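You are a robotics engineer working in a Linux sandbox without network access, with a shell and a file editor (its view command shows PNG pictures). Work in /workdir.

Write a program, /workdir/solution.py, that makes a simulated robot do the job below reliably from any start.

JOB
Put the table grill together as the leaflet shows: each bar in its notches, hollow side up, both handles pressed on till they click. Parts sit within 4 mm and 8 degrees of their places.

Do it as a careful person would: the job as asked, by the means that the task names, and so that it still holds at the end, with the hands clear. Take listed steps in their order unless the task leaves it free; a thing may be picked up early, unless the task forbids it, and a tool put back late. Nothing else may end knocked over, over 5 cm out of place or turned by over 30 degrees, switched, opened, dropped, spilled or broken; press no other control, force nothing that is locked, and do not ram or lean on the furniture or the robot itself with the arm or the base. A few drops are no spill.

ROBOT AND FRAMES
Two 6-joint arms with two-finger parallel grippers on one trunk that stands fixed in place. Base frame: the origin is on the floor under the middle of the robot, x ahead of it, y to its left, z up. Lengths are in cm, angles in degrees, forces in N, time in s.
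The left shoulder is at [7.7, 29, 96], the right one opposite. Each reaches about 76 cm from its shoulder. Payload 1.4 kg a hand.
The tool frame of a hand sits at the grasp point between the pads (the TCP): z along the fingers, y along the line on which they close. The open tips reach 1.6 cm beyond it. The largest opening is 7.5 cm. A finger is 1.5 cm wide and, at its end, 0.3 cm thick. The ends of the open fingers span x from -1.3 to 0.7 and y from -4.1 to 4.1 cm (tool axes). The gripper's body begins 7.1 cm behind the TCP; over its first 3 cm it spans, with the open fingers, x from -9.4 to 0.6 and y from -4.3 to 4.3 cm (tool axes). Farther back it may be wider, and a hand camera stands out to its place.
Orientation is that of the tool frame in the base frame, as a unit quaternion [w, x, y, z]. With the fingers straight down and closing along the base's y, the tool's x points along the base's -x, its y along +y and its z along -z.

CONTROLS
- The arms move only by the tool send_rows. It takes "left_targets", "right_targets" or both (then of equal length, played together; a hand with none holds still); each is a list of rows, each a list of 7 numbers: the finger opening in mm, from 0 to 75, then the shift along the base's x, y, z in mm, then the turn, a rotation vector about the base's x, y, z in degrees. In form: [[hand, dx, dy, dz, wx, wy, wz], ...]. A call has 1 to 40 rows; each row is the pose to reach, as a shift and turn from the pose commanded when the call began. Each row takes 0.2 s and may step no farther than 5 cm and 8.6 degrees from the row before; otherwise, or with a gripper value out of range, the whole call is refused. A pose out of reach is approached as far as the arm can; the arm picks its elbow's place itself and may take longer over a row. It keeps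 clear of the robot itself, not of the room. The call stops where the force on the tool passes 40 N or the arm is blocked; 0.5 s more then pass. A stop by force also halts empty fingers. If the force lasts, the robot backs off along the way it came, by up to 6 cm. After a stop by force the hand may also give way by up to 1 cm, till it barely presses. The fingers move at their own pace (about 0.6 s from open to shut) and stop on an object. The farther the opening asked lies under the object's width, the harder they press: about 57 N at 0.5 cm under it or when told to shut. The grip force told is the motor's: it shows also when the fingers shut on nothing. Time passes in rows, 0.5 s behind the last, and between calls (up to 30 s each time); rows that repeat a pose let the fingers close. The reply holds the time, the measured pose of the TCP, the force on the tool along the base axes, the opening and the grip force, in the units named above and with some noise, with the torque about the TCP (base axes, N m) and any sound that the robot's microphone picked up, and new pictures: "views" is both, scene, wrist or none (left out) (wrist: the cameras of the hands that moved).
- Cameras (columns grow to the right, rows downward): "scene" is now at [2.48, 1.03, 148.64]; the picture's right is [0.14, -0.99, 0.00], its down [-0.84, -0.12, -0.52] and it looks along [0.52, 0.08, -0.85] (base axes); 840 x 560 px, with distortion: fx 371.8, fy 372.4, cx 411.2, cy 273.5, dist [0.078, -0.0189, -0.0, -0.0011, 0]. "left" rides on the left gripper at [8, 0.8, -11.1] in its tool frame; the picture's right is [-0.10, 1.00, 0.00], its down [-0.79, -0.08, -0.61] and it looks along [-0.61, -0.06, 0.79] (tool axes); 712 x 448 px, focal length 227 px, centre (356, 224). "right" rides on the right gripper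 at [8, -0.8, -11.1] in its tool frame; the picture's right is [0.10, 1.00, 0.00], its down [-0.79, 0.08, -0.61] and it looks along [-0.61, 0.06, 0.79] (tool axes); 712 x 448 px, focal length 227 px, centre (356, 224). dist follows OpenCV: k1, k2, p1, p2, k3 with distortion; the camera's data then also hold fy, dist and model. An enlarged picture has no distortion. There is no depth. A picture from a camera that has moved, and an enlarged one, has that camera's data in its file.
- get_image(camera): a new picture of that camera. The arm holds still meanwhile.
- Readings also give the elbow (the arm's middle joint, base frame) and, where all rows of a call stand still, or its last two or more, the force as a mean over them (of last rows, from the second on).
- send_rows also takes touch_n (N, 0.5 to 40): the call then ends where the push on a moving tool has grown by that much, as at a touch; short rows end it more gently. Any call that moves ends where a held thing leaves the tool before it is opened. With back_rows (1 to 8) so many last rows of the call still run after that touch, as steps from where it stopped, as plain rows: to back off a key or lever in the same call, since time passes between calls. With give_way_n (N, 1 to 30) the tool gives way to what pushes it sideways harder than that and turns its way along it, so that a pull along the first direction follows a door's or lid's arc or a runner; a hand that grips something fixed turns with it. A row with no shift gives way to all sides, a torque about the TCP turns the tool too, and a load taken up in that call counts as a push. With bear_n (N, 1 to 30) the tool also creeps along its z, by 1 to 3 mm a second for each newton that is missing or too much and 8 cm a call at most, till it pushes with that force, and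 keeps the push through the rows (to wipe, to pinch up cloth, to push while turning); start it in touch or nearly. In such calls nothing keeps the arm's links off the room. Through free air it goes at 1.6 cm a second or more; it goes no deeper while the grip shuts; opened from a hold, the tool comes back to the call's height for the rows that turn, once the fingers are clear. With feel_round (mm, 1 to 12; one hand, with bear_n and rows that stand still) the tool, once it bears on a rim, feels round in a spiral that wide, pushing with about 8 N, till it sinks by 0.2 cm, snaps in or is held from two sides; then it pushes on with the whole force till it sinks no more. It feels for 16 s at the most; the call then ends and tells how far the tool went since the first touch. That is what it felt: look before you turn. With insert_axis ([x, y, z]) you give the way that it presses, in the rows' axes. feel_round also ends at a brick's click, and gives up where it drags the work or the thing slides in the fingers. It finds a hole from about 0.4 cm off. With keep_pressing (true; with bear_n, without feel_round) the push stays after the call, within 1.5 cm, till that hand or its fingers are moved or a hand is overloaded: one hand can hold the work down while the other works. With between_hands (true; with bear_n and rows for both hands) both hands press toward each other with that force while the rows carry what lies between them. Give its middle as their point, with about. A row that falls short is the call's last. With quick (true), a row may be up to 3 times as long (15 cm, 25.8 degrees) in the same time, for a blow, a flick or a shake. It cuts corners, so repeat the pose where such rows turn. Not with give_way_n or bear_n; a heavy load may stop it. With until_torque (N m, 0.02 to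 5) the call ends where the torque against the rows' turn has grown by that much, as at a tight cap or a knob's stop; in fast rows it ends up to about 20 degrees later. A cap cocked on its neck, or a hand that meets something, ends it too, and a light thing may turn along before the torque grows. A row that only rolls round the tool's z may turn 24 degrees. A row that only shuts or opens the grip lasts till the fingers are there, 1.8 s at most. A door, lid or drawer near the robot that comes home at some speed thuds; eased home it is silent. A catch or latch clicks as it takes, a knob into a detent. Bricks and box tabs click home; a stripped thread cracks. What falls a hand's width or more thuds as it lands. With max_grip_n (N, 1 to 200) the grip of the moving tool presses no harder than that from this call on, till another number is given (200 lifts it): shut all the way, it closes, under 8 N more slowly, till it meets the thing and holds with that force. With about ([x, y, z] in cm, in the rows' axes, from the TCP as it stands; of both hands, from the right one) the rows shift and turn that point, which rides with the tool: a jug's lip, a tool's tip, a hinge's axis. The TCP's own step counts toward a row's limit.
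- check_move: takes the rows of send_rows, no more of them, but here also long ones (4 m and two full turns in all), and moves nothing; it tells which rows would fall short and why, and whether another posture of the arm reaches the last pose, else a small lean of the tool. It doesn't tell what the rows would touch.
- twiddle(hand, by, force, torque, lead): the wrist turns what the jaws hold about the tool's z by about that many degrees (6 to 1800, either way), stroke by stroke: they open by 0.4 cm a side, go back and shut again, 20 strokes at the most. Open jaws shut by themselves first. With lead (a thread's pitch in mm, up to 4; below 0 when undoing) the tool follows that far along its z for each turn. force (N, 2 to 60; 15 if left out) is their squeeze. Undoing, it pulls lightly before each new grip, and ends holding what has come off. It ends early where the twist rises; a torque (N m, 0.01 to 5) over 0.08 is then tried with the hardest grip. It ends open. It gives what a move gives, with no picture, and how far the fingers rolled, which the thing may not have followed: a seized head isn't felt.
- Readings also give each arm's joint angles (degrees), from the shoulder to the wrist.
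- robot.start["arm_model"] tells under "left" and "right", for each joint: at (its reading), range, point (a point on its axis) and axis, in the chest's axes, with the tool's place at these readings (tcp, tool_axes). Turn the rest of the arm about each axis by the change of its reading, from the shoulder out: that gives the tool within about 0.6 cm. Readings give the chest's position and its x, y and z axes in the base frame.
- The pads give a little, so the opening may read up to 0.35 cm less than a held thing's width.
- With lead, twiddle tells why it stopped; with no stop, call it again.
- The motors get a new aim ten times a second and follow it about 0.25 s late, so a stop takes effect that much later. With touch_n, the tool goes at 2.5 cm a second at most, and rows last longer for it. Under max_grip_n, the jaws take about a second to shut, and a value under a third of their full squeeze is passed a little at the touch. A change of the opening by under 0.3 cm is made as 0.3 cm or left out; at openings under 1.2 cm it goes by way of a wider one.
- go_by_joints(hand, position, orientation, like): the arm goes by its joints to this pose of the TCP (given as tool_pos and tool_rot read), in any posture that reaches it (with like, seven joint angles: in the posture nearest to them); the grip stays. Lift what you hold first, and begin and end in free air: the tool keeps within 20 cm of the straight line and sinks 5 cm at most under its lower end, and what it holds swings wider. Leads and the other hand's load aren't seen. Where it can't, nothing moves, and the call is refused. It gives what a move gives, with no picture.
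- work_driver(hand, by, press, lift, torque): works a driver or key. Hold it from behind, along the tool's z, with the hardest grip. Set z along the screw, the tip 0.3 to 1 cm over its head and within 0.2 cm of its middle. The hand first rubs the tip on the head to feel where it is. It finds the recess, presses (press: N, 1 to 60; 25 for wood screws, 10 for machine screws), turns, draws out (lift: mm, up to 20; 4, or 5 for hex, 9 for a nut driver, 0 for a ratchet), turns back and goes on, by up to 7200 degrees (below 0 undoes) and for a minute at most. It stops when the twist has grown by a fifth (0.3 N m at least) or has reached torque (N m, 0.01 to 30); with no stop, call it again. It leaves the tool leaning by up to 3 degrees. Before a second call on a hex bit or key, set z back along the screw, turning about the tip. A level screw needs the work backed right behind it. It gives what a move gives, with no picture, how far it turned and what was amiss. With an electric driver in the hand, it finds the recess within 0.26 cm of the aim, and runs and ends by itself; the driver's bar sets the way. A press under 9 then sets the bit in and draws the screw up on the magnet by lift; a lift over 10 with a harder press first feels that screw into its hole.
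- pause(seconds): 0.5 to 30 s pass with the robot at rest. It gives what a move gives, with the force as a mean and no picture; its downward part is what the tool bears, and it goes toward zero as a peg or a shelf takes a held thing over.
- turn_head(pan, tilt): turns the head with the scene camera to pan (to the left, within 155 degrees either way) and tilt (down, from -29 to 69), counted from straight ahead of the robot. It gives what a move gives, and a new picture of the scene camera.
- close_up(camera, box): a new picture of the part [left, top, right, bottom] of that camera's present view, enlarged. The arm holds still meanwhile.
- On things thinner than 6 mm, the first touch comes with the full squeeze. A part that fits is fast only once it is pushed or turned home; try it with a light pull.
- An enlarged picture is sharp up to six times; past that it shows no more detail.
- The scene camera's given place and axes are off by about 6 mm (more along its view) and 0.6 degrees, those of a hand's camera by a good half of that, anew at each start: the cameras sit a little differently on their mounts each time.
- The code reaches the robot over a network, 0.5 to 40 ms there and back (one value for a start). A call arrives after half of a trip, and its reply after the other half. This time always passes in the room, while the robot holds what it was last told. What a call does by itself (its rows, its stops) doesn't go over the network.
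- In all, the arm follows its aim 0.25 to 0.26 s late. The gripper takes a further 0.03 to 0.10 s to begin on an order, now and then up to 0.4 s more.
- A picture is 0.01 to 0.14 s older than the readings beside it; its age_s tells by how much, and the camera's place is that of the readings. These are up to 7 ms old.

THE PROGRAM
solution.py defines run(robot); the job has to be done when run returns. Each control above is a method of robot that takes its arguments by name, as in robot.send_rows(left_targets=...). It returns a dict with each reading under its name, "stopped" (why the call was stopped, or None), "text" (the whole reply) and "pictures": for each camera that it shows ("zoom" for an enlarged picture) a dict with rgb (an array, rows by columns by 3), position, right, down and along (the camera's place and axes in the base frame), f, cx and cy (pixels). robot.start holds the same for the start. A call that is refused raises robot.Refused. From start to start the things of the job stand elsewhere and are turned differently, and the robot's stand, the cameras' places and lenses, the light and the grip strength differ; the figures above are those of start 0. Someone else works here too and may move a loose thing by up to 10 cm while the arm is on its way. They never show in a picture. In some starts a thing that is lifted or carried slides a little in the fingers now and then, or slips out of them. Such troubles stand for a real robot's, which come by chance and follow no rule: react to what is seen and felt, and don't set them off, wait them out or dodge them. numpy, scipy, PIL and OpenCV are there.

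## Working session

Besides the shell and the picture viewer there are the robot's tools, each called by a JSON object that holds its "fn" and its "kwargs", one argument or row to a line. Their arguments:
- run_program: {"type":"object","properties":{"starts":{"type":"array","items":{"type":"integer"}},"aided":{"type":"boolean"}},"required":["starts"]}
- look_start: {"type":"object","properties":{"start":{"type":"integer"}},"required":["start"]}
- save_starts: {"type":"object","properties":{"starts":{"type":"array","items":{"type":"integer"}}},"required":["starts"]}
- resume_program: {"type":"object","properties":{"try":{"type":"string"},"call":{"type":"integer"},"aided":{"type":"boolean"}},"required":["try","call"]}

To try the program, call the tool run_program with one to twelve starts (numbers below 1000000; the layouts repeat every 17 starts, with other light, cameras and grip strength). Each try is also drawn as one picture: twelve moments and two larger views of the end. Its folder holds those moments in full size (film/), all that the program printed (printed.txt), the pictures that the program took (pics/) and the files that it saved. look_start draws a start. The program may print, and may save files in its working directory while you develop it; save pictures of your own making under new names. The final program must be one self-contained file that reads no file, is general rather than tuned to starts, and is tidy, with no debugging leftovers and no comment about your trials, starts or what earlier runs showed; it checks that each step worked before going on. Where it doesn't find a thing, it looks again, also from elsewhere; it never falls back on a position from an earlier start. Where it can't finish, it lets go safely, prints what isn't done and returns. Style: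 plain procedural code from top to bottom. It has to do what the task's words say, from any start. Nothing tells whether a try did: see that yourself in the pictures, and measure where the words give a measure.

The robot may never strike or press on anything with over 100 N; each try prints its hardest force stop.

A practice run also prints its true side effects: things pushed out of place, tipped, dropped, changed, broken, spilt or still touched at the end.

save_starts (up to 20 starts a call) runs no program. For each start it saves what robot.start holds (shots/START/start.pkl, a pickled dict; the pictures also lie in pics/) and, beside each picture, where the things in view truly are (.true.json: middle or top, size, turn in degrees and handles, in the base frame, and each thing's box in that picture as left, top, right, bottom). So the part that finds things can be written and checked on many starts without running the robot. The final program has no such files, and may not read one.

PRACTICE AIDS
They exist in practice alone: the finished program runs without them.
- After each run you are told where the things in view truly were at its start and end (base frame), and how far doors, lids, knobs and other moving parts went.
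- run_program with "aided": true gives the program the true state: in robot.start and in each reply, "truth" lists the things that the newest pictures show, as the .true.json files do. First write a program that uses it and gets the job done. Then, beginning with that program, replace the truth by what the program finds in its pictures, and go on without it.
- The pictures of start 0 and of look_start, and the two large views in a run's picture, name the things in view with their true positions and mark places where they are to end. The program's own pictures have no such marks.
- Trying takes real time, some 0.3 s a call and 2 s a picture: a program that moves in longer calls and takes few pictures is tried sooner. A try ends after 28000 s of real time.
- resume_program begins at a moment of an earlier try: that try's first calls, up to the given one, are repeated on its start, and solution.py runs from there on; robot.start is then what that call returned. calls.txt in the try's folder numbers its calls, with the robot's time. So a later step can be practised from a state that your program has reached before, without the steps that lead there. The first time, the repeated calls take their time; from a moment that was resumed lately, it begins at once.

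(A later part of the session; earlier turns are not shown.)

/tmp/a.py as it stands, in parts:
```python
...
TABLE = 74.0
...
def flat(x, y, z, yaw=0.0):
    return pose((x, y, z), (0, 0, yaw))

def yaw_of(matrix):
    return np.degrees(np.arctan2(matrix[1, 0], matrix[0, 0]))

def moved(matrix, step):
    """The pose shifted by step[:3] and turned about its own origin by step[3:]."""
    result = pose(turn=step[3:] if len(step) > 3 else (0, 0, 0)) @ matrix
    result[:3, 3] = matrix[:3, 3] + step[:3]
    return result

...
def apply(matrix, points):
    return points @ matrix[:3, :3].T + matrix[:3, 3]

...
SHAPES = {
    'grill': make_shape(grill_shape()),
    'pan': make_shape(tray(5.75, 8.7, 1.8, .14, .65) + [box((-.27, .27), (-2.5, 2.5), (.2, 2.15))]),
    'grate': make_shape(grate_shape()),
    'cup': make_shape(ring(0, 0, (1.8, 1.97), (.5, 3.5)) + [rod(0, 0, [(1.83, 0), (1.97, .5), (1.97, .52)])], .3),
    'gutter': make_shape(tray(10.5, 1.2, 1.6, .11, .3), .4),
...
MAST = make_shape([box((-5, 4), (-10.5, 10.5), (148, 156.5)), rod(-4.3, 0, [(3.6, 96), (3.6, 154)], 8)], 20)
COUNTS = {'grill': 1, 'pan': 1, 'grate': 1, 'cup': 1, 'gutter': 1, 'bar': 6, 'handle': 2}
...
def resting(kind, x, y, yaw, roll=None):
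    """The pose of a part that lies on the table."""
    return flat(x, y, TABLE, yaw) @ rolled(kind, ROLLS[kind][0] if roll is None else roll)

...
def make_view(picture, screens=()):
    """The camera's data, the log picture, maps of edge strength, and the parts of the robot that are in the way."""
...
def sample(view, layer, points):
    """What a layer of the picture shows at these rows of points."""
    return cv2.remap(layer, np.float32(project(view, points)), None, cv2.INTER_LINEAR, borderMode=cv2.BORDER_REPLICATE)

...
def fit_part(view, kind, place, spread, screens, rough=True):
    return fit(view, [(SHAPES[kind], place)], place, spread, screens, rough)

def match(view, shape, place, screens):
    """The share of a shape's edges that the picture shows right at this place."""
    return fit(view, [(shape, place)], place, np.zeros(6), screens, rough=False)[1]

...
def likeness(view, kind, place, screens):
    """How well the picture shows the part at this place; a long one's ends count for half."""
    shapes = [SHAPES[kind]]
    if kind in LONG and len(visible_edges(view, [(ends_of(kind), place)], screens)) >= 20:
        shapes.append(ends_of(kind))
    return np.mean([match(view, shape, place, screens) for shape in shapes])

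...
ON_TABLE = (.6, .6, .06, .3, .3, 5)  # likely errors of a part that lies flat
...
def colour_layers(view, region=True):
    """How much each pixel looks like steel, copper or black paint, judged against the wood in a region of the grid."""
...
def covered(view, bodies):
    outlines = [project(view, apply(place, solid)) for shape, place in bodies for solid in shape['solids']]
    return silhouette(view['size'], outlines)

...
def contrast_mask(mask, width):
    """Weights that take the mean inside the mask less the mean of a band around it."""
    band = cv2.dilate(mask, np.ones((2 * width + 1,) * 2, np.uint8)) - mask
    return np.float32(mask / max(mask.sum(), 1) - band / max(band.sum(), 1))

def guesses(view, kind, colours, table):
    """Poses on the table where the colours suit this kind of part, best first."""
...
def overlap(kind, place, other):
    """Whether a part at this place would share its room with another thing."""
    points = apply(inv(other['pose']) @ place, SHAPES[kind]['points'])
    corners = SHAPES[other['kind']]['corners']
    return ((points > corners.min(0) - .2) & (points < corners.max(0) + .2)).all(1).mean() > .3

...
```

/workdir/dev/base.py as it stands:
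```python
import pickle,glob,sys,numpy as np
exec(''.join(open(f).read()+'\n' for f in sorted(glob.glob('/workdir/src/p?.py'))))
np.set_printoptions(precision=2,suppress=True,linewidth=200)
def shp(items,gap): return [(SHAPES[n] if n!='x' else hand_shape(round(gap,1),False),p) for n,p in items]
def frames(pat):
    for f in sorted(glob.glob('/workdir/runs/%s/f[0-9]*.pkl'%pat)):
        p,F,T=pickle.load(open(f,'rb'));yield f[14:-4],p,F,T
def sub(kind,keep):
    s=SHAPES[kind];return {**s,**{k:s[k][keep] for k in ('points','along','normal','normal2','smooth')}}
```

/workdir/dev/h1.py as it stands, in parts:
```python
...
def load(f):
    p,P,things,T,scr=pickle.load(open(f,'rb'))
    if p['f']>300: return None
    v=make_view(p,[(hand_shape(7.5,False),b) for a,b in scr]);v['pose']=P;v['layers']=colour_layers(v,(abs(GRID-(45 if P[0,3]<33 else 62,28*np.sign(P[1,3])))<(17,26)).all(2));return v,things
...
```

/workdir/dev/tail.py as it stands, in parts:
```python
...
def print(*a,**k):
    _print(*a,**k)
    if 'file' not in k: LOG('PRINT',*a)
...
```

{"fn": "run_program", "kwargs": {
  "starts": [83,1047,1063,1065,1074,1083,87,88,89,90,91,92]
}}

```text
start 83: the program did not end by itself; ended at 91 s after 28 calls; force stops 0; side effects: none; picture: runs/047_start83/film.png
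truly, at the start (base frame, cm): table grill middle [56.9, 4.4, 79.2], turned -90.0 degrees; ash pan middle [62.3, 34.1, 75.1], turned -89.0 degrees; coal grate middle [69.0, -29.7, 75.1], turned -178.0 degrees; grease cup middle [40.7, -6.9, 75.8], turned 102.0 degrees; grease gutter middle [31.6, 5.5, 74.8], turned -93.0 degrees; grill bar middle [41.5, 24.5, 75.0], turned -90.0 degrees; grill bar middle [44.9, 31.6, 75.0], turned -90.0 degrees; grill bar middle [43.9, 42.0, 75.0], turned 131.0 degrees; grill bar middle [39.1, -15.2, 75.0], turned -91.0 degrees; grill bar middle [43.7, -23.4, 75.0], turned -87.0 degrees; grill bar middle [40.6, -31.5, 75.0], turned -104.0 degrees; wooden handle middle [39.8, 14.5, 75.5], turned -77.0 degrees; wooden handle middle [39.5, 4.5, 75.5], turned -27.0 degrees; long mixer tube middle [40.0, -42.0, 77.7], turned -90.0 degrees; long mixer tube middle [47.0, -47.0, 77.7], turned -90.0 degrees
truly, at the end (base frame, cm): table grill middle [56.9, 4.4, 79.2], turned -90.0 degrees; ash pan middle [62.3, 34.1, 75.1], turned -89.0 degrees; coal grate middle [69.0, -29.7, 75.1], turned -178.0 degrees; grease cup middle [40.7, -6.9, 75.8], turned 102.0 degrees; grease gutter middle [31.6, 5.5, 74.8], turned -93.0 degrees; grill bar middle [41.5, 24.5, 75.0], turned -90.0 degrees; grill bar middle [44.9, 31.6, 75.0], turned -90.0 degrees; grill bar middle [43.9, 42.0, 75.0], turned 131.0 degrees; grill bar middle [39.1, -15.2, 75.0], turned -91.0 degrees; grill bar middle [43.7, -23.4, 75.0], turned -87.0 degrees; grill bar middle [40.6, -31.5, 75.0], turned -104.0 degrees; wooden handle middle [39.8, 14.5, 75.5], turned -77.0 degrees; wooden handle middle [39.5, 4.5, 75.5], turned -27.0 degrees

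start 1047: the program did not end by itself; ended at 74 s after 28 calls; force stops 0; side effects: none; picture: runs/047_start1047/film.png
truly, at the start (base frame, cm): table grill middle [59.6, -3.5, 79.2], turned -91.0 degrees; ash pan middle [66.5, 26.0, 75.1], turned -91.0 degrees; coal grate middle [76.3, -32.9, 75.1], turned -6.0 degrees; grease cup middle [44.5, -4.0, 75.8], turned 44.0 degrees; grease gutter middle [37.2, 0.7, 74.8], turned -97.0 degrees; grill bar middle [48.9, 33.6, 75.0], turned -77.0 degrees; grill bar middle [45.4, 19.9, 75.0], turned -91.0 degrees; grill bar middle [48.8, 24.6, 75.0], turned -85.0 degrees; grill bar middle [49.8, -25.2, 75.0], turned -87.0 degrees; grill bar middle [46.5, -29.5, 75.0], turned -90.0 degrees; grill bar middle [48.8, -38.0, 75.0], turned -82.0 degrees; wooden handle middle [43.3, 15.3, 75.5], turned -29.0 degrees; wooden handle middle [41.0, -16.5, 75.5], turned 162.0 degrees; long mixer tube middle [45.0, -52.0, 77.7], turned -90.0 degrees
truly, at the end (base frame, cm): table grill middle [59.6, -3.5, 79.2], turned -91.0 degrees; ash pan middle [66.5, 26.0, 75.1], turned -91.0 degrees; coal grate middle [76.3, -32.9, 75.1], turned -6.0 degrees; grease cup middle [44.5, -4.0, 75.8], turned 44.0 degrees; grease gutter middle [37.2, 0.7, 74.8], turned -97.0 degrees; grill bar middle [48.9, 33.6, 75.0], turned -77.0 degrees; grill bar middle [45.4, 19.9, 75.0], turned -91.0 degrees; grill bar middle [48.8, 24.6, 75.0], turned -85.0 degrees; grill bar middle [49.8, -25.2, 75.0], turned -87.0 degrees; grill bar middle [46.5, -29.5, 75.0], turned -90.0 degrees; grill bar middle [48.8, -38.0, 75.0], turned -82.0 degrees; wooden handle middle [43.3, 15.3, 75.5], turned -29.0 degrees; wooden handle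 middle [41.0, -16.5, 75.5], turned 162.0 degrees

start 1063: the program did not end by itself; ended at 106 s after 34 calls; force stops 0; side effects: none; picture: runs/047_start1063/film.png
truly, at the start (base frame, cm): table grill middle [55.0, 5.0, 79.2], turned -90.0 degrees; ash pan middle [61.3, 36.9, 75.1], turned -79.0 degrees; coal grate middle [69.1, -23.7, 75.1], turned -173.0 degrees; grease cup middle [38.8, 2.9, 75.8], turned -156.0 degrees; grease gutter middle [31.2, 0.6, 74.8], turned -89.0 degrees; grill bar middle [41.5, 24.5, 75.0], turned -90.0 degrees; grill bar middle [39.3, 28.1, 75.0], turned -90.0 degrees; grill bar middle [40.2, 35.5, 75.0], turned -68.0 degrees; grill bar middle [41.7, -14.8, 75.0], turned -97.0 degrees; grill bar middle [39.4, -20.2, 75.0], turned -94.0 degrees; grill bar middle [41.8, -29.5, 75.0], turned -81.0 degrees; wooden handle middle [41.7, 20.1, 75.5], turned -173.0 degrees; wooden handle middle [39.0, 12.6, 75.5], turned -156.0 degrees; long mixer tube middle [40.0, -42.0, 77.7], turned -90.0 degrees
truly, at the end (base frame, cm): table grill middle [55.0, 5.0, 79.2], turned -90.0 degrees; ash pan middle [61.3, 36.9, 75.1], turned -79.0 degrees; coal grate middle [69.1, -23.7, 75.1], turned -173.0 degrees; grease cup middle [38.8, 2.9, 75.8], turned -156.0 degrees; grease gutter middle [31.2, 0.6, 74.8], turned -89.0 degrees; grill bar middle [41.5, 24.5, 75.0], turned -90.0 degrees; grill bar middle [39.3, 28.1, 75.0], turned -90.0 degrees; grill bar middle [40.2, 35.5, 75.0], turned -68.0 degrees; grill bar middle [41.7, -14.8, 75.0], turned -97.0 degrees; grill bar middle [39.4, -20.2, 75.0], turned -94.0 degrees; grill bar middle [41.8, -29.5, 75.0], turned -81.0 degrees; wooden handle middle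 [41.7, 20.1, 75.5], turned -173.0 degrees; wooden handle middle [39.0, 12.6, 75.5], turned -156.0 degrees; leaflet middle [81.1, 19.7, 87.3], turned -92.0 degrees

start 1065: the program did not end by itself; ended at 520 s after 203 calls; force stops 0; side effects: none; picture: runs/047_start1065/film.png
truly, at the start (base frame, cm): table grill middle [60.1, 5.0, 79.2], turned -90.0 degrees; ash pan middle [64.2, 33.3, 75.1], turned -89.0 degrees; coal grate middle [67.7, -25.1, 75.1], turned 86.0 degrees; grease cup middle [46.1, 9.6, 75.8], turned 180.0 degrees; grease gutter middle [40.2, 7.2, 74.8], turned -91.0 degrees; grill bar middle [46.7, 25.0, 75.0], turned -87.0 degrees; grill bar middle [46.4, 30.7, 75.0], turned -91.0 degrees; grill bar middle [46.5, 34.5, 75.0], turned -90.0 degrees; grill bar middle [45.5, -14.8, 75.0], turned -89.0 degrees; grill bar middle [46.3, -22.0, 75.0], turned -84.0 degrees; grill bar middle [45.2, -30.7, 75.0], turned 67.0 degrees; wooden handle middle [51.6, 46.5, 75.5], turned -8.0 degrees; wooden handle middle [38.8, 44.4, 75.5], turned 106.0 degrees
truly, at the end (base frame, cm): table grill middle [60.1, 5.0, 79.2], turned -90.0 degrees; ash pan middle [62.4, 5.0, 79.0], turned -90.0 degrees; coal grate middle [62.5, 5.0, 81.5], turned 90.0 degrees; grease cup middle [52.2, 5.0, 78.8], turned -149.0 degrees; grease gutter middle [40.2, 7.2, 74.8], turned -91.0 degrees; grill bar middle [46.7, 25.0, 75.0], turned -87.0 degrees; grill bar middle [46.4, 30.7, 75.0], turned -91.0 degrees; grill bar middle [46.5, 34.5, 75.0], turned -90.0 degrees; grill bar middle [45.5, -14.8, 75.0], turned -89.0 degrees; grill bar middle [46.3, -22.0, 75.0], turned -84.0 degrees; grill bar middle [45.2, -30.7, 75.0], turned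 67.0 degrees; wooden handle middle [51.6, 46.5, 75.5], turned -8.0 degrees; wooden handle middle [38.8, 44.4, 75.5], turned 106.0 degrees

start 1074: the program did not end by itself; ended at 180 s after 61 calls; force stops 0; side effects: none; picture: runs/047_start1074/film.png
truly, at the start (base frame, cm): table grill middle [60.0, -5.0, 79.2], turned -90.0 degrees; ash pan middle [66.7, 25.1, 75.1], turned -91.0 degrees; coal grate middle [69.5, -39.3, 75.1], turned -124.0 degrees; grease cup middle [43.7, -15.5, 75.8], turned -47.0 degrees; grease gutter middle [37.7, -8.2, 74.8], turned -92.0 degrees; grill bar middle [48.4, 14.7, 75.0], turned -91.0 degrees; grill bar middle [46.0, 21.6, 75.0], turned -79.0 degrees; grill bar middle [48.2, 33.4, 75.0], turned -122.0 degrees; grill bar middle [44.3, -24.2, 75.0], turned -87.0 degrees; grill bar middle [44.2, -29.5, 75.0], turned -86.0 degrees; grill bar middle [45.8, -37.5, 75.0], turned -102.0 degrees; wooden handle middle [44.3, 8.2, 75.5], turned -150.0 degrees; wooden handle middle [43.6, -2.6, 75.5], turned 82.0 degrees
truly, at the end (base frame, cm): table grill middle [60.0, -5.0, 79.2], turned -90.0 degrees; ash pan middle [56.4, -1.2, 85.6], turned -91.0 degrees; coal grate middle [69.5, -39.3, 75.1], turned -124.0 degrees; grease cup middle [43.7, -15.5, 75.8], turned -47.0 degrees; grease gutter middle [37.7, -8.2, 74.8], turned -92.0 degrees; grill bar middle [48.4, 14.7, 75.0], turned -91.0 degrees; grill bar middle [46.0, 21.6, 75.0], turned -79.0 degrees; grill bar middle [48.2, 33.4, 75.0], turned -122.0 degrees; grill bar middle [44.3, -24.2, 75.0], turned -87.0 degrees; grill bar middle [44.2, -29.5, 75.0], turned -86.0 degrees; grill bar middle [45.8, -37.5, 75.0], turned -102.0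 degrees; wooden handle middle [44.3, 8.2, 75.5], turned -150.0 degrees; wooden handle middle [43.6, -2.6, 75.5], turned 82.0 degrees; leaflet middle [85.9, 7.9, 87.3], turned -85.0 degrees

start 1083: the program did not end by itself; ended at 78 s after 28 calls; force stops 0; side effects: none; picture: runs/047_start1083/film.png
truly, at the start (base frame, cm): table grill middle [56.4, 4.8, 79.2], turned -94.0 degrees; ash pan middle [61.6, 33.7, 75.1], turned -94.0 degrees; coal grate middle [68.7, -30.1, 75.1], turned -80.0 degrees; grease cup middle [41.1, -10.3, 75.8], turned -82.0 degrees; grease gutter middle [31.6, 10.1, 74.8], turned 80.0 degrees; grill bar middle [41.5, 24.5, 75.0], turned -90.0 degrees; grill bar middle [42.5, 30.0, 75.0], turned -95.0 degrees; grill bar middle [40.4, 35.9, 75.0], turned -93.0 degrees; grill bar middle [48.5, -35.7, 75.0], turned 91.0 degrees; grill bar middle [43.4, -16.4, 75.0], turned -98.0 degrees; grill bar middle [43.2, -27.3, 75.0], turned -66.0 degrees; wooden handle middle [46.1, 45.2, 75.5], turned 53.0 degrees; wooden handle middle [41.0, 1.6, 75.5], turned -69.0 degrees; long mixer tube middle [40.0, -42.0, 77.7], turned -90.0 degrees; short mixer tube middle [38.0, -50.0, 76.5], turned -90.0 degrees; long mixer tube middle [47.0, -47.0, 77.7], turned -90.0 degrees
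truly, at the end (base frame, cm): table grill middle [56.4, 4.8, 79.2], turned -94.0 degrees; ash pan middle [61.6, 33.7, 75.1], turned -94.0 degrees; coal grate middle [68.7, -30.1, 75.1], turned -80.0 degrees; grease cup middle [41.1, -10.3, 75.8], turned -82.0 degrees; grease gutter middle [31.6, 10.1, 74.8], turned 80.0 degrees; grill bar middle [41.5, 24.5, 75.0], turned -90.0 degrees; grill bar middle [42.5, 30.0, 75.0], turned -95.0 degrees; grill bar middle [40.4, 35.9, 75.0], turned -93.0 degrees; grill bar middle [48.5, -35.7, 75.0], turned 91.0 degrees; grill bar middle [43.4, -16.4, 75.0], turned -98.0 degrees; grill bar middle [43.2, -27.3, 75.0], turned -66.0 degrees; wooden handle middle [46.1, 45.2, 75.5], turned 53.0 degrees; wooden handle middle [41.0, 1.6, 75.5], turned -69.0 degrees

start 87: the program did not end by itself; ended at 73 s after 35 calls; force stops 0; side effects: none; picture: runs/047_start87/film.png
truly, at the start (base frame, cm): table grill middle [63.4, 4.6, 79.2], turned -91.0 degrees; ash pan middle [66.0, 37.4, 75.1], turned -75.0 degrees; coal grate middle [77.0, -25.9, 75.1], turned 119.0 degrees; grease cup middle [45.5, -6.2, 75.8], turned -111.0 degrees; grease gutter middle [39.1, -0.1, 74.8], turned -87.0 degrees; grill bar middle [44.9, 24.9, 75.0], turned -96.0 degrees; grill bar middle [46.5, 29.5, 75.0], turned -90.0 degrees; grill bar middle [49.5, 42.1, 75.0], turned -25.0 degrees; grill bar middle [46.3, -14.5, 75.0], turned -90.0 degrees; grill bar middle [53.8, -22.9, 75.0], turned -77.0 degrees; grill bar middle [48.8, -35.2, 75.0], turned -90.0 degrees; wooden handle middle [38.6, 35.1, 75.5], turned -180.0 degrees; wooden handle middle [45.6, 2.9, 75.5], turned -57.0 degrees; short mixer tube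 middle [43.0, -50.0, 76.5], turned -90.0 degrees; long mixer tube middle [45.0, -42.0, 77.7], turned -90.0 degrees; brass jet middle [43.0, -58.0, 75.1], turned -90.0 degrees
truly, at the end (base frame, cm): table grill middle [63.4, 4.6, 79.2], turned -91.0 degrees; ash pan middle [64.0, 28.6, 75.1], turned -75.0 degrees; coal grate middle [77.0, -25.9, 75.1], turned 119.0 degrees; grease cup middle [45.5, -6.2, 75.8], turned -111.0 degrees; grease gutter middle [39.1, -0.1, 74.8], turned -87.0 degrees; grill bar middle [44.9, 24.9, 75.0], turned -96.0 degrees; grill bar middle [46.5, 29.5, 75.0], turned -90.0 degrees; grill bar middle [49.5, 42.1, 75.0], turned -25.0 degrees; grill bar middle [46.3, -14.5, 75.0], turned -90.0 degrees; grill bar middle [53.8, -22.9, 75.0], turned -77.0 degrees; grill bar middle [48.8, -35.2, 75.0], turned -90.0 degrees; wooden handle middle [38.6, 35.1, 75.5], turned -180.0 degrees; wooden handle middle [45.6, 2.9, 75.5], turned -57.0 degrees; brass jet middle [43.0, -58.0, 75.1], turned -90.0 degrees; brass jet middle [43.0, -64.0, 75.1], turned -90.0 degrees; short mixer tube middle [43.0, -50.0, 76.5], turned -90.0 degrees
the left hand camera does not show what it should

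start 88: the program did not end by itself; ended at 714 s after 300 calls; force stops 0; side effects: none; picture: runs/047_start88/film.png
truly, at the start (base frame, cm): table grill middle [60.0, -5.0, 79.2], turned -90.0 degrees; ash pan middle [66.7, 25.1, 75.1], turned -91.0 degrees; coal grate middle [69.5, -39.3, 75.1], turned -124.0 degrees; grease cup middle [43.7, -15.5, 75.8], turned -47.0 degrees; grease gutter middle [37.7, -8.2, 74.8], turned -92.0 degrees; grill bar middle [48.4, 14.7, 75.0], turned -91.0 degrees; grill bar middle [46.0, 21.6, 75.0], turned -79.0 degrees; grill bar middle [48.2, 33.4, 75.0], turned -122.0 degrees; grill bar middle [44.3, -24.2, 75.0], turned -87.0 degrees; grill bar middle [44.2, -29.5, 75.0], turned -86.0 degrees; grill bar middle [45.8, -37.5, 75.0], turned -102.0 degrees; wooden handle middle [44.3, 8.2, 75.5], turned -150.0 degrees; wooden handle middle [43.6, -2.6, 75.5], turned 82.0 degrees; long mixer tube middle [45.0, -52.0, 77.7], turned -90.0 degrees
truly, at the end (base frame, cm): table grill middle [60.0, -5.0, 79.2], turned -90.0 degrees; ash pan middle [62.6, -5.0, 79.0], turned -90.0 degrees; coal grate middle [62.5, -5.0, 81.5], turned -90.0 degrees; grease cup middle [52.2, -5.1, 78.8], turned -48.0 degrees; grease gutter middle [53.3, -5.1, 82.0], turned -90.0 degrees; grill bar middle [48.4, 14.7, 75.0], turned -91.0 degrees; grill bar middle [46.0, 21.6, 75.0], turned -79.0 degrees; grill bar middle [48.2, 33.4, 75.0], turned -122.0 degrees; grill bar middle [62.4, -6.8, 84.1], turned -90.0 degrees; grill bar middle [62.3, -10.4, 84.1], turned -90.0 degrees; grill bar middle [62.3, -14.0, 84.1], turned -90.0 degrees; wooden handle middle [44.3, 8.2, 75.5], turned -150.0 degrees; wooden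 handle middle [43.6, -2.6, 75.5], turned 82.0 degrees; short mixer tube middle [43.0, -60.0, 76.5], turned -90.0 degrees; long mixer tube middle [45.0, -52.0, 77.7], turned -90.0 degrees; brass jet middle [43.0, -68.0, 75.1], turned -90.0 degrees
the bar slipped out of the fingers

start 89: the program did not end by itself; ended at 1026 s after 479 calls; force stops 0; side effects: none; picture: runs/047_start89/film.png
truly, at the start (base frame, cm): table grill middle [60.1, 15.0, 79.2], turned -87.0 degrees; ash pan middle [66.2, 51.2, 75.1], turned -102.0 degrees; coal grate middle [74.1, -18.7, 75.1], turned -157.0 degrees; grease cup middle [44.8, 3.4, 75.8], turned 11.0 degrees; grease gutter middle [37.7, 11.2, 74.8], turned -82.0 degrees; grill bar middle [49.9, 35.2, 75.0], turned -93.0 degrees; grill bar middle [44.5, 42.5, 75.0], turned -84.0 degrees; grill bar middle [43.7, 49.0, 75.0], turned 84.0 degrees; grill bar middle [45.4, -5.1, 75.0], turned -95.0 degrees; grill bar middle [46.2, -10.5, 75.0], turned -97.0 degrees; grill bar middle [46.8, -22.1, 75.0], turned 125.0 degrees; wooden handle middle [41.2, 26.6, 75.5], turned 120.0 degrees; wooden handle middle [36.2, 34.5, 75.5], turned 80.0 degrees; short mixer tube middle [43.0, -40.0, 76.5], turned -90.0 degrees; long mixer tube middle [45.0, -32.0, 77.7], turned -90.0 degrees; brass jet middle [43.0, -48.0, 75.1], turned -90.0 degrees
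truly, at the end (base frame, cm): table grill middle [60.1, 15.0, 79.2], turned -87.0 degrees; ash pan middle [62.6, 15.2, 79.0], turned -87.0 degrees; coal grate middle [62.5, 15.2, 81.5], turned -87.0 degrees; grease cup middle [52.2, 14.6, 78.8], turned 48.0 degrees; grease gutter middle [53.3, 14.7, 82.0], turned -87.0 degrees; grill bar middle [62.3, 16.9, 84.1], turned -87.0 degrees; grill bar middle [62.2, 20.5, 84.1], turned -87.0 degrees; grill bar middle [61.9, 24.1, 84.1], turned 93.0 degrees; grill bar middle [62.8, 9.7, 84.1], turned -87.0 degrees; grill bar middle [62.9, 6.1, 84.1], turned -87.0 degrees; grill bar middle [62.5, 13.3, 84.1], turned 93.0 degrees; wooden handle middle [63.4, 0.9, 83.7], turned -156.0 degrees; wooden handle middle [61.8, 29.4, 83.7], turned 131.0 degrees; brass jet middle [43.0, -60.0, 75.1], turned -90.0 degrees; brass jet middle [43.0, -54.0, 75.1], turned -90.0 degrees; brass jet middle [43.0, -48.0, 75.1], turned -90.0 degrees

start 90: the simulator could not run this start; take another

start 91: the program ran to its end; ended at 1246 s after 532 calls; force stops 0; side effects: none; picture: runs/047_start91/film.png
truly, at the start (base frame, cm): table grill middle [58.3, 0.2, 79.2], turned -93.0 degrees; ash pan middle [63.7, 27.8, 75.1], turned -91.0 degrees; coal grate middle [78.3, -31.7, 75.1], turned 117.0 degrees; grease cup middle [60.5, -27.8, 75.8], turned 170.0 degrees; grease gutter middle [36.0, 1.9, 74.8], turned -89.0 degrees; grill bar middle [46.5, 19.5, 75.0], turned -90.0 degrees; grill bar middle [46.3, 24.5, 75.0], turned -89.0 degrees; grill bar middle [53.4, 40.8, 75.0], turned 80.0 degrees; grill bar middle [47.7, -19.9, 75.0], turned -96.0 degrees; grill bar middle [46.5, -24.5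, 75.0], turned -90.0 degrees; grill bar middle [42.5, -36.6, 75.0], turned -124.0 degrees; wooden handle middle [42.5, -13.3, 75.5], turned 52.0 degrees; wooden handle middle [41.7, 13.5, 75.5], turned 169.0 degrees; long mixer tube middle [45.0, -47.0, 77.7], turned -90.0 degrees; short mixer tube middle [43.0, -55.0, 76.5], turned -90.0 degrees; brass jet middle [43.0, -63.0, 75.1], turned -90.0 degrees
truly, at the end (base frame, cm): table grill middle [58.3, 0.2, 79.2], turned -93.0 degrees; ash pan middle [60.8, 0.1, 79.0], turned -93.0 degrees; coal grate middle [60.7, 0.0, 81.5], turned 88.0 degrees; grease cup middle [50.5, 0.5, 78.8], turned 129.0 degrees; grease gutter middle [51.5, 0.4, 82.0], turned -93.0 degrees; grill bar middle [60.8, 1.8, 84.1], turned -93.0 degrees; grill bar middle [61.0, 5.4, 84.1], turned -93.0 degrees; grill bar middle [61.0, 9.0, 84.1], turned 87.0 degrees; grill bar middle [60.6, -1.7, 84.1], turned -93.0 degrees; grill bar middle [60.4, -5.3, 84.1], turned -93.0 degrees; grill bar middle [60.3, -8.9, 84.1], turned -93.0 degrees; wooden handle middle [60.1, -14.2, 83.7], turned -92.0 degrees; wooden handle middle [61.5, 14.3, 83.7], turned 118.0 degrees; short mixer tube middle [43.0, -55.0, 76.5], turned -90.0 degrees; brass jet middle [43.0, -63.0, 75.1], turned -90.0 degrees; brass jet middle [43.0, -69.0, 75.1], turned -90.0 degrees
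the grate slipped out of the fingers
the bar slipped out of the fingers

start 92: the simulator could not run this start; take another
```

```bash
cd /workdir; for s in 83 1047 1063 1065 1074 1083 87 88 89; do echo == $s; ls -la --time-style=full-iso runs/047_start$s/log.txt | cut -c24-80; tail -n 4 runs/047_start$s/printed.txt; tail -n 2 runs/047_start$s/log.txt | cut -c1-150; tail -n 1 runs/047_start$s/calls.txt | cut -c1-150; done; free -g; df -h /workdir /tmp; nproc; cat /sys/fs/cgroup/memory.max /sys/fs/cgroup/memory.events /sys/fs/cgroup/memory.peak; du -sh runs; ps aux --sort=-rss | head -5 | cut -c1-200
```

```text
== 83
t 2129 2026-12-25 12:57:57.985824778 +0000 runs/047_start
 287   63    locate [-0.07  0.32  0.11  1.76 -1.33 -2.86] err [-0.12 -0.36 -0.09 -1.31 -0.2   2.9  -0.58 -0.15 -0.24]
 320   85    travel (-20.7 -61.6 97.2 y-133 t20 l1) [ 0.06  0.04  0.08  0.26  0.08 -0.21] q [-130.   22.   80.   60.   90.   -0.] L13.8:2.0
28 90.6 s close_up
== 1047
t 2129 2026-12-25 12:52:43.769811525 +0000 runs/047_start
  81   57    locate [-1.41 -0.33 -0.26  1.33  1.82 -5.26] err [-0.41 -0.17  0.54  1.08 -0.75  5.17 -0.77 -0.4  -0.1 ]
  95   71    travel (-20.0 -61.0 96.7 y-135 t16 l2) [-0.01 -0.02  0.11  0.06  0.17 -0.13] q [-130.   22.   80.   60.   90.   -0.] L13.8:2.0
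28 74.1 s close_up
== 1063
t 3041 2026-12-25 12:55:20.725818145 +0000 runs/047_start
 204  101 table HAND32 gri(58,5,-0) MISSING pan
 208  106    travel (52.0 29.0 96.0 y0 t25 l0) [ 0.19  0.01  0.09  0.04 -0.3  -0.06] q [ 2. 28. 75. 52. 92.  0.] L13.8:2.0
34 106.1 s get_image
== 1065
t 25603 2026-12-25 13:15:36.213869413 +0000 runs/047_star
1360  496   SITS True 195 cup est [-10.36  -0.01   3.06] tilt 0 0.71 0.70 0.73
1376  512    travel (-21.8 60.8 97.1 y130 t19 l2) [-0.04  0.02 -0.01  0.15 -0.15  0.29] q [-130.   22.   80.   60.   90.   -0.] L13.8:2.0
203 519.6 s close_up
== 1074
t 6509 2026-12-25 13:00:26.201831030 +0000 runs/047_start
 446  155 PLAN pan 0.8 right (55.7 -1.6 86.6 y-1 t42 l0) (61.8 -5.5 80.0 y0 t42 l0) 
 475  180    travel (53.7 -1.5 91.6 y-1 t42 l0) [-0.06 -0.05 -0.11 -0.15  0.19  0.09] q [ 36.  41.  68.  32. 112.  30.] L15.9:2.0
61 180.5 s get_image
== 1083
t 2173 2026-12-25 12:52:47.473811681 +0000 runs/047_start
  83   57    locate [ 0.86 -0.87 -0.62 -3.82  3.29  4.03] err [-0.05  1.33  0.29  2.7   0.95 -4.38  1.77  0.33  0.47]
  99   72    travel (-17.9 -59.2 96.4 y-126 t14 l-2) [ 0.02  0.08  0.06  0.05 -0.17 -0.33] q [-130.   22.   80.   60.   90.   -0.] L13.8:2.0
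28 78.0 s close_up
== 87
t 2681 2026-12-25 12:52:45.257811588 +0000 runs/047_start
the left hand camera does not show what it should
  94   63 PRINT the left hand camera does not show what it should
 102   70    travel (19.6 60.2 101.3 y66 t14 l-1) [ 0.02  0.07  0.17  0.34 -0.05  0.15] q [-65.  10.  85.  70.  90.  -0.] L13.8:2.0
35 73.4 s close_up
== 88
t 48059 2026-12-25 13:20:33.609881956 +0000 runs/047_star
the bar slipped out of the fingers
1721  709 table  gri(62,-5,0) han(44,9,119 r89) bar(48,15,-1) bar(46,22,11) han(43,-2,-6 r89) bar(48,34,148) 
1721  709 === slot 7 bar call 299
300 714.3 s close_up
== 89
t 76638 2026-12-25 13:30:15.013906479 +0000 runs/047_star
2303 1012     glide [ 0.02 -0.02  4.8 ] left [-0.01 -0.   -0.1 ] want [ 0.   -6.61  0.    4.8   0.    0.55] short [ 0.    0.11  0.   -0.    0.   -0.06
2311 1022    travel (21.2 60.6 101.3 y69 t14 l-3) [-0.01  0.04  0.01  0.09  0.02  0.07] q [-65.  10.  85.  70.  90.  -0.] L15.3:2.0
479 1025.8 s close_up
               total        used        free      shared  buff/cache   available
Mem:               3           0           2           0           1           3
Swap:              0           0           0
Filesystem      Size  Used Avail Use% Mounted on
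/dev/vda        252G   30G   52G  36% /
/dev/vda        252G   30G   52G  36% /
2
27G	runs
USER       PID %CPU %MEM    VSZ   RSS TTY      STAT START   TIME COMMAND
root         1  0.5  0.3  67312 14740 ?        S<Ll Dec24   6:06 /process_api --firecracker-init --addr 0.0.0.0:2024 --max-ws-buffer-size 32768 --block-local-connections --log-vsock-port 5002 --contro
agent    19143  0.0  0.1   7112  4236 ?        R    13:37   0:00 ps aux --sort=-rss
agent    19071  0.0  0.0   6092  3308 ?        S    13:37   0:00 bash /dev/fd/3cat: /sys/fs/cgroup/memory.max: No such file or directory
cat: /sys/fs/cgroup/memory.events: No such file or directory
cat: /sys/fs/cgroup/memory.peak: No such file or directory
```

```bash
cd /workdir; dmesg 2>&1 | grep -iE "oom|killed" | tail -12 | cut -c1-220; free -m; python - <<'P'
import pickle,glob
for d in ('047_start91','047_start1065','047_start83'):
    for f in sorted(glob.glob('/workdir/runs/%s/f0[0-3]*.pkl'%d))[:5]:
        p=pickle.load(open(f,'rb'))[0];print(f[14:],p['rgb'].shape,round(p['f']))
P
```

```text
               total        used        free      shared  buff/cache   available
Mem:            3984         402        2760          13        1082        3582
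Swap:              0           0           0
047_start91/f007.pkl (569, 1543, 3) 869
047_start91/f010.pkl (448, 712, 3) 227
047_start91/f016.pkl (448, 712, 3) 227
047_start91/f024.pkl (569, 1543, 3) 869
047_start91/f028.pkl (448, 712, 3) 227
047_start1065/f006.pkl (1054, 1434, 3) 1458
047_start1065/f010.pkl (448, 712, 3) 227
047_start1065/f019.pkl (448, 712, 3) 227
047_start1065/f028.pkl (1054, 1433, 3) 1472
047_start1065/f032.pkl (448, 712, 3) 227
047_start83/f006.pkl (1080, 1448, 3) 1888
047_start83/f010.pkl (448, 712, 3) 227
047_start83/f019.pkl (448, 712, 3) 227
```

```bash
cd /workdir; ls runs/047_start1065/ | grep -E "^f.*pkl" | tr '\n' ' '; cat > dev/h2.py <<'P'
exec(open('/workdir/dev/base.py').read())
import json
def truths(s):
    T=json.load(open('/workdir/shots/%d/pics/000_scene.true.json'%s));return T if isinstance(T,list) else T['things']
def scene(name):
    p,F,T=pickle.load(open('/workdir/runs/%s.pkl'%name,'rb'))
    v=make_view(p,[(MAST,np.eye(4))]);v['pose']=F[0]['cam']
    g=max([f for f in F if f['bodies'][0][0]=='grill'],key=lambda f:f['score'])['out']
    G=resting('grill',*g[:2,3],yaw_of(g));v['pose']=G@inv(g)@v['pose'];v['layers']=colour_layers(v);return v,G
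if __name__=='__main__':
  for name in sys.argv[2:]:
    v,G=scene(name);T=truths(int(name.split('start')[1].split('/')[0]));g=[t for t in T if t['name']=='table grill'][0]
    M=G@inv(flat(*g['centre'][:2],TABLE,g['yaw']+90)@flat(2.45,0,0));L=v['layers'];screens=[(SHAPES['grill'],G)];print(name)
    for kind in sys.argv[1].split(','):
        for guess in guesses(v,kind,L[kind],L['table']):
            place=max([fit_part(v,kind,guess,ON_TABLE,screens,r) for r in (True,False)],key=second)[0]
            score=match(v,SHAPES[kind],place,screens);colour=(contrast_mask(covered(v,[(SHAPES[kind],place)]),6)*L[kind]).sum()
            d=min(norm((apply(M,np.array(t['centre']))-place[:3,3])[:2]) for t in T if t['name'].split()[-1]==kind)
            if score+colour>1 and score>.45 or d<1.5: print('  ',kind,place[:2,3].round(1),'%4.0f s %.2f l %.2f c %.2f sum %.2f clear %.2f d %.1f'%(yaw_of(place),score,likeness(v,kind,place,screens),colour,score+colour,sample(v,L['clear'],apply(place,SHAPES[kind]['points'])[None]).mean(),d),'TRUE'*int(d<1))
P
python dev/h2.py bar,gutter,pan 047_start1063/f028 047_start1065/f028 047_start1065/f113
```

```text
f006.pkl f010.pkl f019.pkl f028.pkl f032.pkl f042.pkl f044.pkl f050.pkl f053.pkl f057.pkl f068.pkl f076.pkl f080.pkl f090.pkl f092.pkl f098.pkl f113.pkl f117.pkl f127.pkl f129.pkl f134.pkl f136.pkl f138.pkl f154.pkl f162.pkl f166.pkl f177.pkl f179.pkl f185.pkl f187.pkl f190.pkl f195.pkl 047_start1063/f028
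   bar [ 39.5 -20.5]  176 s 0.76 l 0.74 c 0.79 sum 1.55 clear 1.00 d 0.2 TRUE
   bar [ 41.8 -15. ]  173 s 0.75 l 0.73 c 0.76 sum 1.51 clear 1.00 d 0.2 TRUE
   bar [31.  -0.4]   91 s 0.64 l 0.62 c 0.57 sum 1.22 clear 1.00 d 18.3 
   bar [39.6 27.8]   -0 s 0.75 l 0.73 c 0.58 sum 1.32 clear 1.00 d 0.2 TRUE
   bar [41.8 24.3]   -0 s 0.74 l 0.70 c 0.59 sum 1.33 clear 1.00 d 0.1 TRUE
   bar [66.5 36.9]  102 s 0.57 l 0.37 c 0.56 sum 1.14 clear 1.00 d 25.9 
   bar [ 41.8 -29.9]    8 s 0.77 l 0.74 c 0.51 sum 1.28 clear 1.00 d 0.3 TRUE
   gutter [31.4  0.5]   90 s 0.73 l 0.73 c 0.58 sum 1.31 clear 1.00 d 0.2 TRUE
   gutter [ 39.  -20.4]   -4 s 0.55 l 0.45 c 0.56 sum 1.12 clear 1.00 d 22.1 
   gutter [ 42.4 -15. ]  173 s 0.55 l 0.38 c 0.55 sum 1.10 clear 1.00 d 18.8 
   pan [61.8 36.8]   11 s 0.75 l 0.75 c 0.48 sum 1.24 clear 0.68 d 0.2 TRUE
047_start1065/f028
   bar [39.4  6.2]   89 s 0.62 l 0.61 c 0.78 sum 1.40 clear 1.00 d 19.7 
   bar [ 44.5 -31.2]  156 s 0.80 l 0.74 c 0.81 sum 1.61 clear 1.00 d 0.1 TRUE
   bar [46.1 30.4]   -2 s 0.75 l 0.68 c 0.67 sum 1.42 clear 1.00 d 0.1 TRUE
   bar [46.3 34.1]   -0 s 0.75 l 0.71 c 0.61 sum 1.36 clear 1.00 d 0.0 TRUE
   bar [46.4 24.6]    3 s 0.74 l 0.68 c 0.64 sum 1.39 clear 1.00 d 0.1 TRUE
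   bar [ 45.  -15.3]    1 s 0.74 l 0.70 c 0.65 sum 1.39 clear 1.00 d 0.1 TRUE
   bar [ 45.7 -22.4]    6 s 0.74 l 0.73 c 0.65 sum 1.39 clear 1.00 d 0.0 TRUE
   gutter [39.6  6.8]   88 s 0.75 l 0.73 c 0.69 sum 1.44 clear 1.00 d 0.2 TRUE
   gutter [ 43.8 -30.7]  157 s 0.55 l 0.41 c 0.58 sum 1.13 clear 1.00 d 37.7 
   gutter [47.3 24.7]    3 s 0.68 l 0.60 c 0.40 sum 1.09 clear 1.00 d 19.4 
   pan [64.1 32.9]    0 s 0.73 l 0.73 c 0.83 sum 1.56 clear 1.00 d 0.2 TRUE
047_start1065/f113
   bar [39.4  6.1]   89 s 0.69 l 0.63 c 0.81 sum 1.50 clear 1.00 d 19.7 
   bar [ 44.5 -31.3]  156 s 0.80 l 0.73 c 0.82 sum 1.61 clear 1.00 d 0.1 TRUE
   bar [46.1 30.3]   -2 s 0.77 l 0.72 c 0.67 sum 1.43 clear 1.00 d 0.1 TRUE
   bar [46.2 34. ]   -0 s 0.75 l 0.74 c 0.63 sum 1.38 clear 1.00 d 0.0 TRUE
   bar [46.3 24.6]    3 s 0.74 l 0.71 c 0.65 sum 1.39 clear 1.00 d 0.0 TRUE
   bar [ 45.7 -22.5]    6 s 0.75 l 0.73 c 0.69 sum 1.44 clear 1.00 d 0.0 TRUE
   bar [ 44.9 -15.3]    1 s 0.74 l 0.71 c 0.68 sum 1.42 clear 1.00 d 0.1 TRUE
   gutter [39.6  6.7]   89 s 0.75 l 0.73 c 0.69 sum 1.44 clear 1.00 d 0.2 TRUE
   gutter [ 43.8 -30.7]  157 s 0.55 l 0.42 c 0.58 sum 1.13 clear 1.00 d 37.7 
   gutter [46.7 24.6]    3 s 0.64 l 0.51 c 0.46 sum 1.09 clear 1.00 d 19.2 
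```

```bash
cd /workdir; cat > dev/h3.py <<'P'
exec(open('/workdir/dev/base.py').read())
import json,os,re
from multiprocessing import Pool
cv2.setNumThreads(1)
def truths(s):
    s=s if os.path.exists('/workdir/shots/%d'%s) else s%17
    T=json.load(open('/workdir/shots/%d/pics/000_scene.true.json'%s));return T if isinstance(T,list) else T['things']
def job(f):
    p,F,T=pickle.load(open(f,'rb'));s=int(f.split('start')[1].split('/')[0]);nohead=p['f']>1200
    v=make_view(p,[(MAST,np.eye(4))]*nohead);v['pose']=F[0]['cam']
    g=max([x for x in F if x['bodies'][0][0]=='grill'],key=lambda f:f['score'])['out']
    G=resting('grill',*g[:2,3],yaw_of(g));v['pose']=G@inv(g)@v['pose'];L=v['layers']=colour_layers(v)
    T=truths(s);g=[t for t in T if t['name']=='table grill'][0]
    M=G@inv(flat(*g['centre'][:2],TABLE,g['yaw']+90)@flat(2.45,0,0));screens=[(SHAPES['grill'],G)];out=[]
    for kind in list(COUNTS)[1:]:
        for guess in guesses(v,kind,L[kind],L['table']):
            starts=[guess,moved(guess,(0,0,0,0,0,180))] if kind=='handle' else [guess]
            for rough,cost in ((True,0),(False,.15)):
                place=max([fit_part(v,kind,st,ON_TABLE,screens,rough) for st in starts],key=second)[0]
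                score=match(v,SHAPES[kind],place,screens);colour=(contrast_mask(covered(v,[(SHAPES[kind],place)]),6)*L[kind]).sum()
                d=min([norm((apply(M,np.array(t['centre']))-place[:3,3])[:2]) for t in T if t['name'].split()[-1]==kind],default=99)
                if score>.45 and score+colour>1 or d<1: out.append(dict(kind=kind,place=place,s=score,l=likeness(v,kind,place,screens),c=colour,cost=cost,d=d,clear=sample(v,L['clear'],apply(place,SHAPES[kind]['points'])[None]).mean()))
    return f[14:-4],nohead,out
fs=[]
for d in sorted(glob.glob('/workdir/runs/03[46]_start*')+glob.glob('/workdir/runs/04[4-7]_start*')):
    big=[f for f in sorted(glob.glob(d+'/f0[0-2]*.pkl')) if os.path.getsize(f)>1.5e6]
    fs+=big[:2] if '/04' in d and '/045' not in d else big[1:2]
fs+=['/workdir/runs/047_start1065/f%03d.pkl'%n for n in (76,113,162)]
print(len(fs),flush=True)
with Pool(2) as P: R=P.map(job,fs,1)
pickle.dump(R,open('/workdir/dev/cands.pkl','wb'))
P
time OMP_NUM_THREADS=1 OPENBLAS_NUM_THREADS=1 python dev/h3.py
```

```text
42
real	1m27.055s
user	2m46.279s
sys	0m3.340s
```

```bash
cd /workdir; cat > dev/h4.py <<'P'
exec(open('/workdir/dev/base.py').read())
R=pickle.load(open('/workdir/dev/cands.pkl','rb'))
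for name,nohead,C in R:
    C[:]=[c for c in C if c['s']>.52 and c['s']+c['c']>1.13 and c['clear']>.85]
    for a in C: a['ov']=[j for j,b in enumerate(C) if overlap(a['kind'],a['place'],{'kind':b['kind'],'pose':b['place']})]
def ev(rank,show=False):
    bad=0;margins=[]
    for name,nohead,C in R:
        ch=[]
        for i in sorted(range(len(C)),key=lambda i:-rank(C[i])):
            c=C[i]
            if sum(C[j]['kind']==c['kind'] for j in ch)<COUNTS[c['kind']] and not any(j in c['ov'] for j in ch): ch.append(i)
        w=[C[j] for j in ch if C[j]['d']>1.5];bad+=len(w)
        if show and w: print('   ',name,nohead,[(c['kind'],c['place'][:2,3].round(),round(c['d'],1),round(c['s'],2),round(c['l'],2),round(c['c'],2)) for c in w])
        for j in ch:
            if C[j]['d']<1.5:
                rivals=[c for c in C if c['d']>1.5 and (j in c['ov'] or c['kind']==C[j]['kind'] and not any(k in c['ov'] for k in ch))]
                if rivals: margins.append(rank(C[j])-max(map(rank,rivals)))
    return bad,np.sort(margins)[:10]
for n,r in [('s+c',lambda c:c['s']+c['c']-c['cost']),('l+c',lambda c:c['l']+c['c']-c['cost']),('l+c/2',lambda c:c['l']+c['c']/2-c['cost']*.7),('l+c/3',lambda c:c['l']+c['c']/3-c['cost']*.6),('l+c/4',lambda c:c['l']+c['c']/4-c['cost']*.5),('l+min(c,.6)',lambda c:c['l']+min(c['c'],.6)-c['cost']),('l+min(c,.55)/2',lambda c:c['l']+min(c['c'],.55)/2-c['cost']*.7)]:
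    print(n,*ev(r,n in('s+c','l+min(c,.6)','l+c/3')))
P
python dev/h4.py
```

```text
    034_start69/f028 False [('pan', array([63., 33.]), np.float64(6.5), np.float64(0.75), np.float64(0.75), np.float32(0.66))]
    044_start1063/f028 True [('bar', array([66., 37.]), np.float64(25.8), np.float64(0.58), np.float64(0.37), np.float32(0.57))]
    045_start1063/f028 True [('bar', array([66., 37.]), np.float64(25.8), np.float64(0.59), np.float64(0.38), np.float32(0.57))]
    046_start1063/f028 True [('bar', array([66., 37.]), np.float64(25.8), np.float64(0.58), np.float64(0.37), np.float32(0.56))]
    047_start1063/f028 True [('bar', array([66., 37.]), np.float64(25.9), np.float64(0.58), np.float64(0.37), np.float32(0.57))]
    047_start1065/f113 True [('bar', array([39.,  6.]), np.float64(19.7), np.float64(0.69), np.float64(0.64), np.float32(0.81))]
s+c 6 [0.03 0.04 0.05 0.09 0.09 0.09 0.12 0.12 0.13 0.14]
l+c 6 [0.04 0.04 0.05 0.11 0.12 0.12 0.12 0.15 0.24 0.24]
l+c/2 5 [0.04 0.08 0.09 0.09 0.11 0.12 0.13 0.15 0.15 0.2 ]
    034_start69/f028 False [('pan', array([63., 33.]), np.float64(6.5), np.float64(0.75), np.float64(0.75), np.float32(0.66))]
    044_start1063/f028 True [('bar', array([66., 37.]), np.float64(25.8), np.float64(0.58), np.float64(0.37), np.float32(0.57))]
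    045_start1063/f028 True [('bar', array([66., 37.]), np.float64(25.8), np.float64(0.59), np.float64(0.38), np.float32(0.57))]
    046_start1063/f028 True [('bar', array([66., 37.]), np.float64(25.8), np.float64(0.58), np.float64(0.37), np.float32(0.56))]
    047_start1063/f028 True [('bar', array([66., 37.]), np.float64(25.9), np.float64(0.58), np.float64(0.37), np.float32(0.57))]
l+c/3 5 [0.06 0.09 0.1  0.1  0.11 0.12 0.14 0.15 0.16 0.16]
l+c/4 5 [0.07 0.1  0.11 0.11 0.11 0.12 0.12 0.14 0.15 0.16]
    034_start69/f028 False [('pan', array([63., 33.]), np.float64(6.5), np.float64(0.75), np.float64(0.75), np.float32(0.66))]
    044_start1063/f028 True [('bar', array([66., 37.]), np.float64(25.8), np.float64(0.58), np.float64(0.37), np.float32(0.57))]
    045_start1063/f028 True [('bar', array([66., 37.]), np.float64(25.8), np.float64(0.59), np.float64(0.38), np.float32(0.57))]
    046_start1063/f028 True [('bar', array([66., 37.]), np.float64(25.8), np.float64(0.58), np.float64(0.37), np.float32(0.56))]
    047_start1063/f028 True [('bar', array([66., 37.]), np.float64(25.9), np.float64(0.58), np.float64(0.37), np.float32(0.57))]
l+min(c,.6) 5 [0.1  0.11 0.12 0.12 0.13 0.13 0.14 0.14 0.14 0.15]
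l+min(c,.55)/2 5 [0.09 0.1  0.11 0.11 0.12 0.12 0.13 0.13 0.14 0.14]
```

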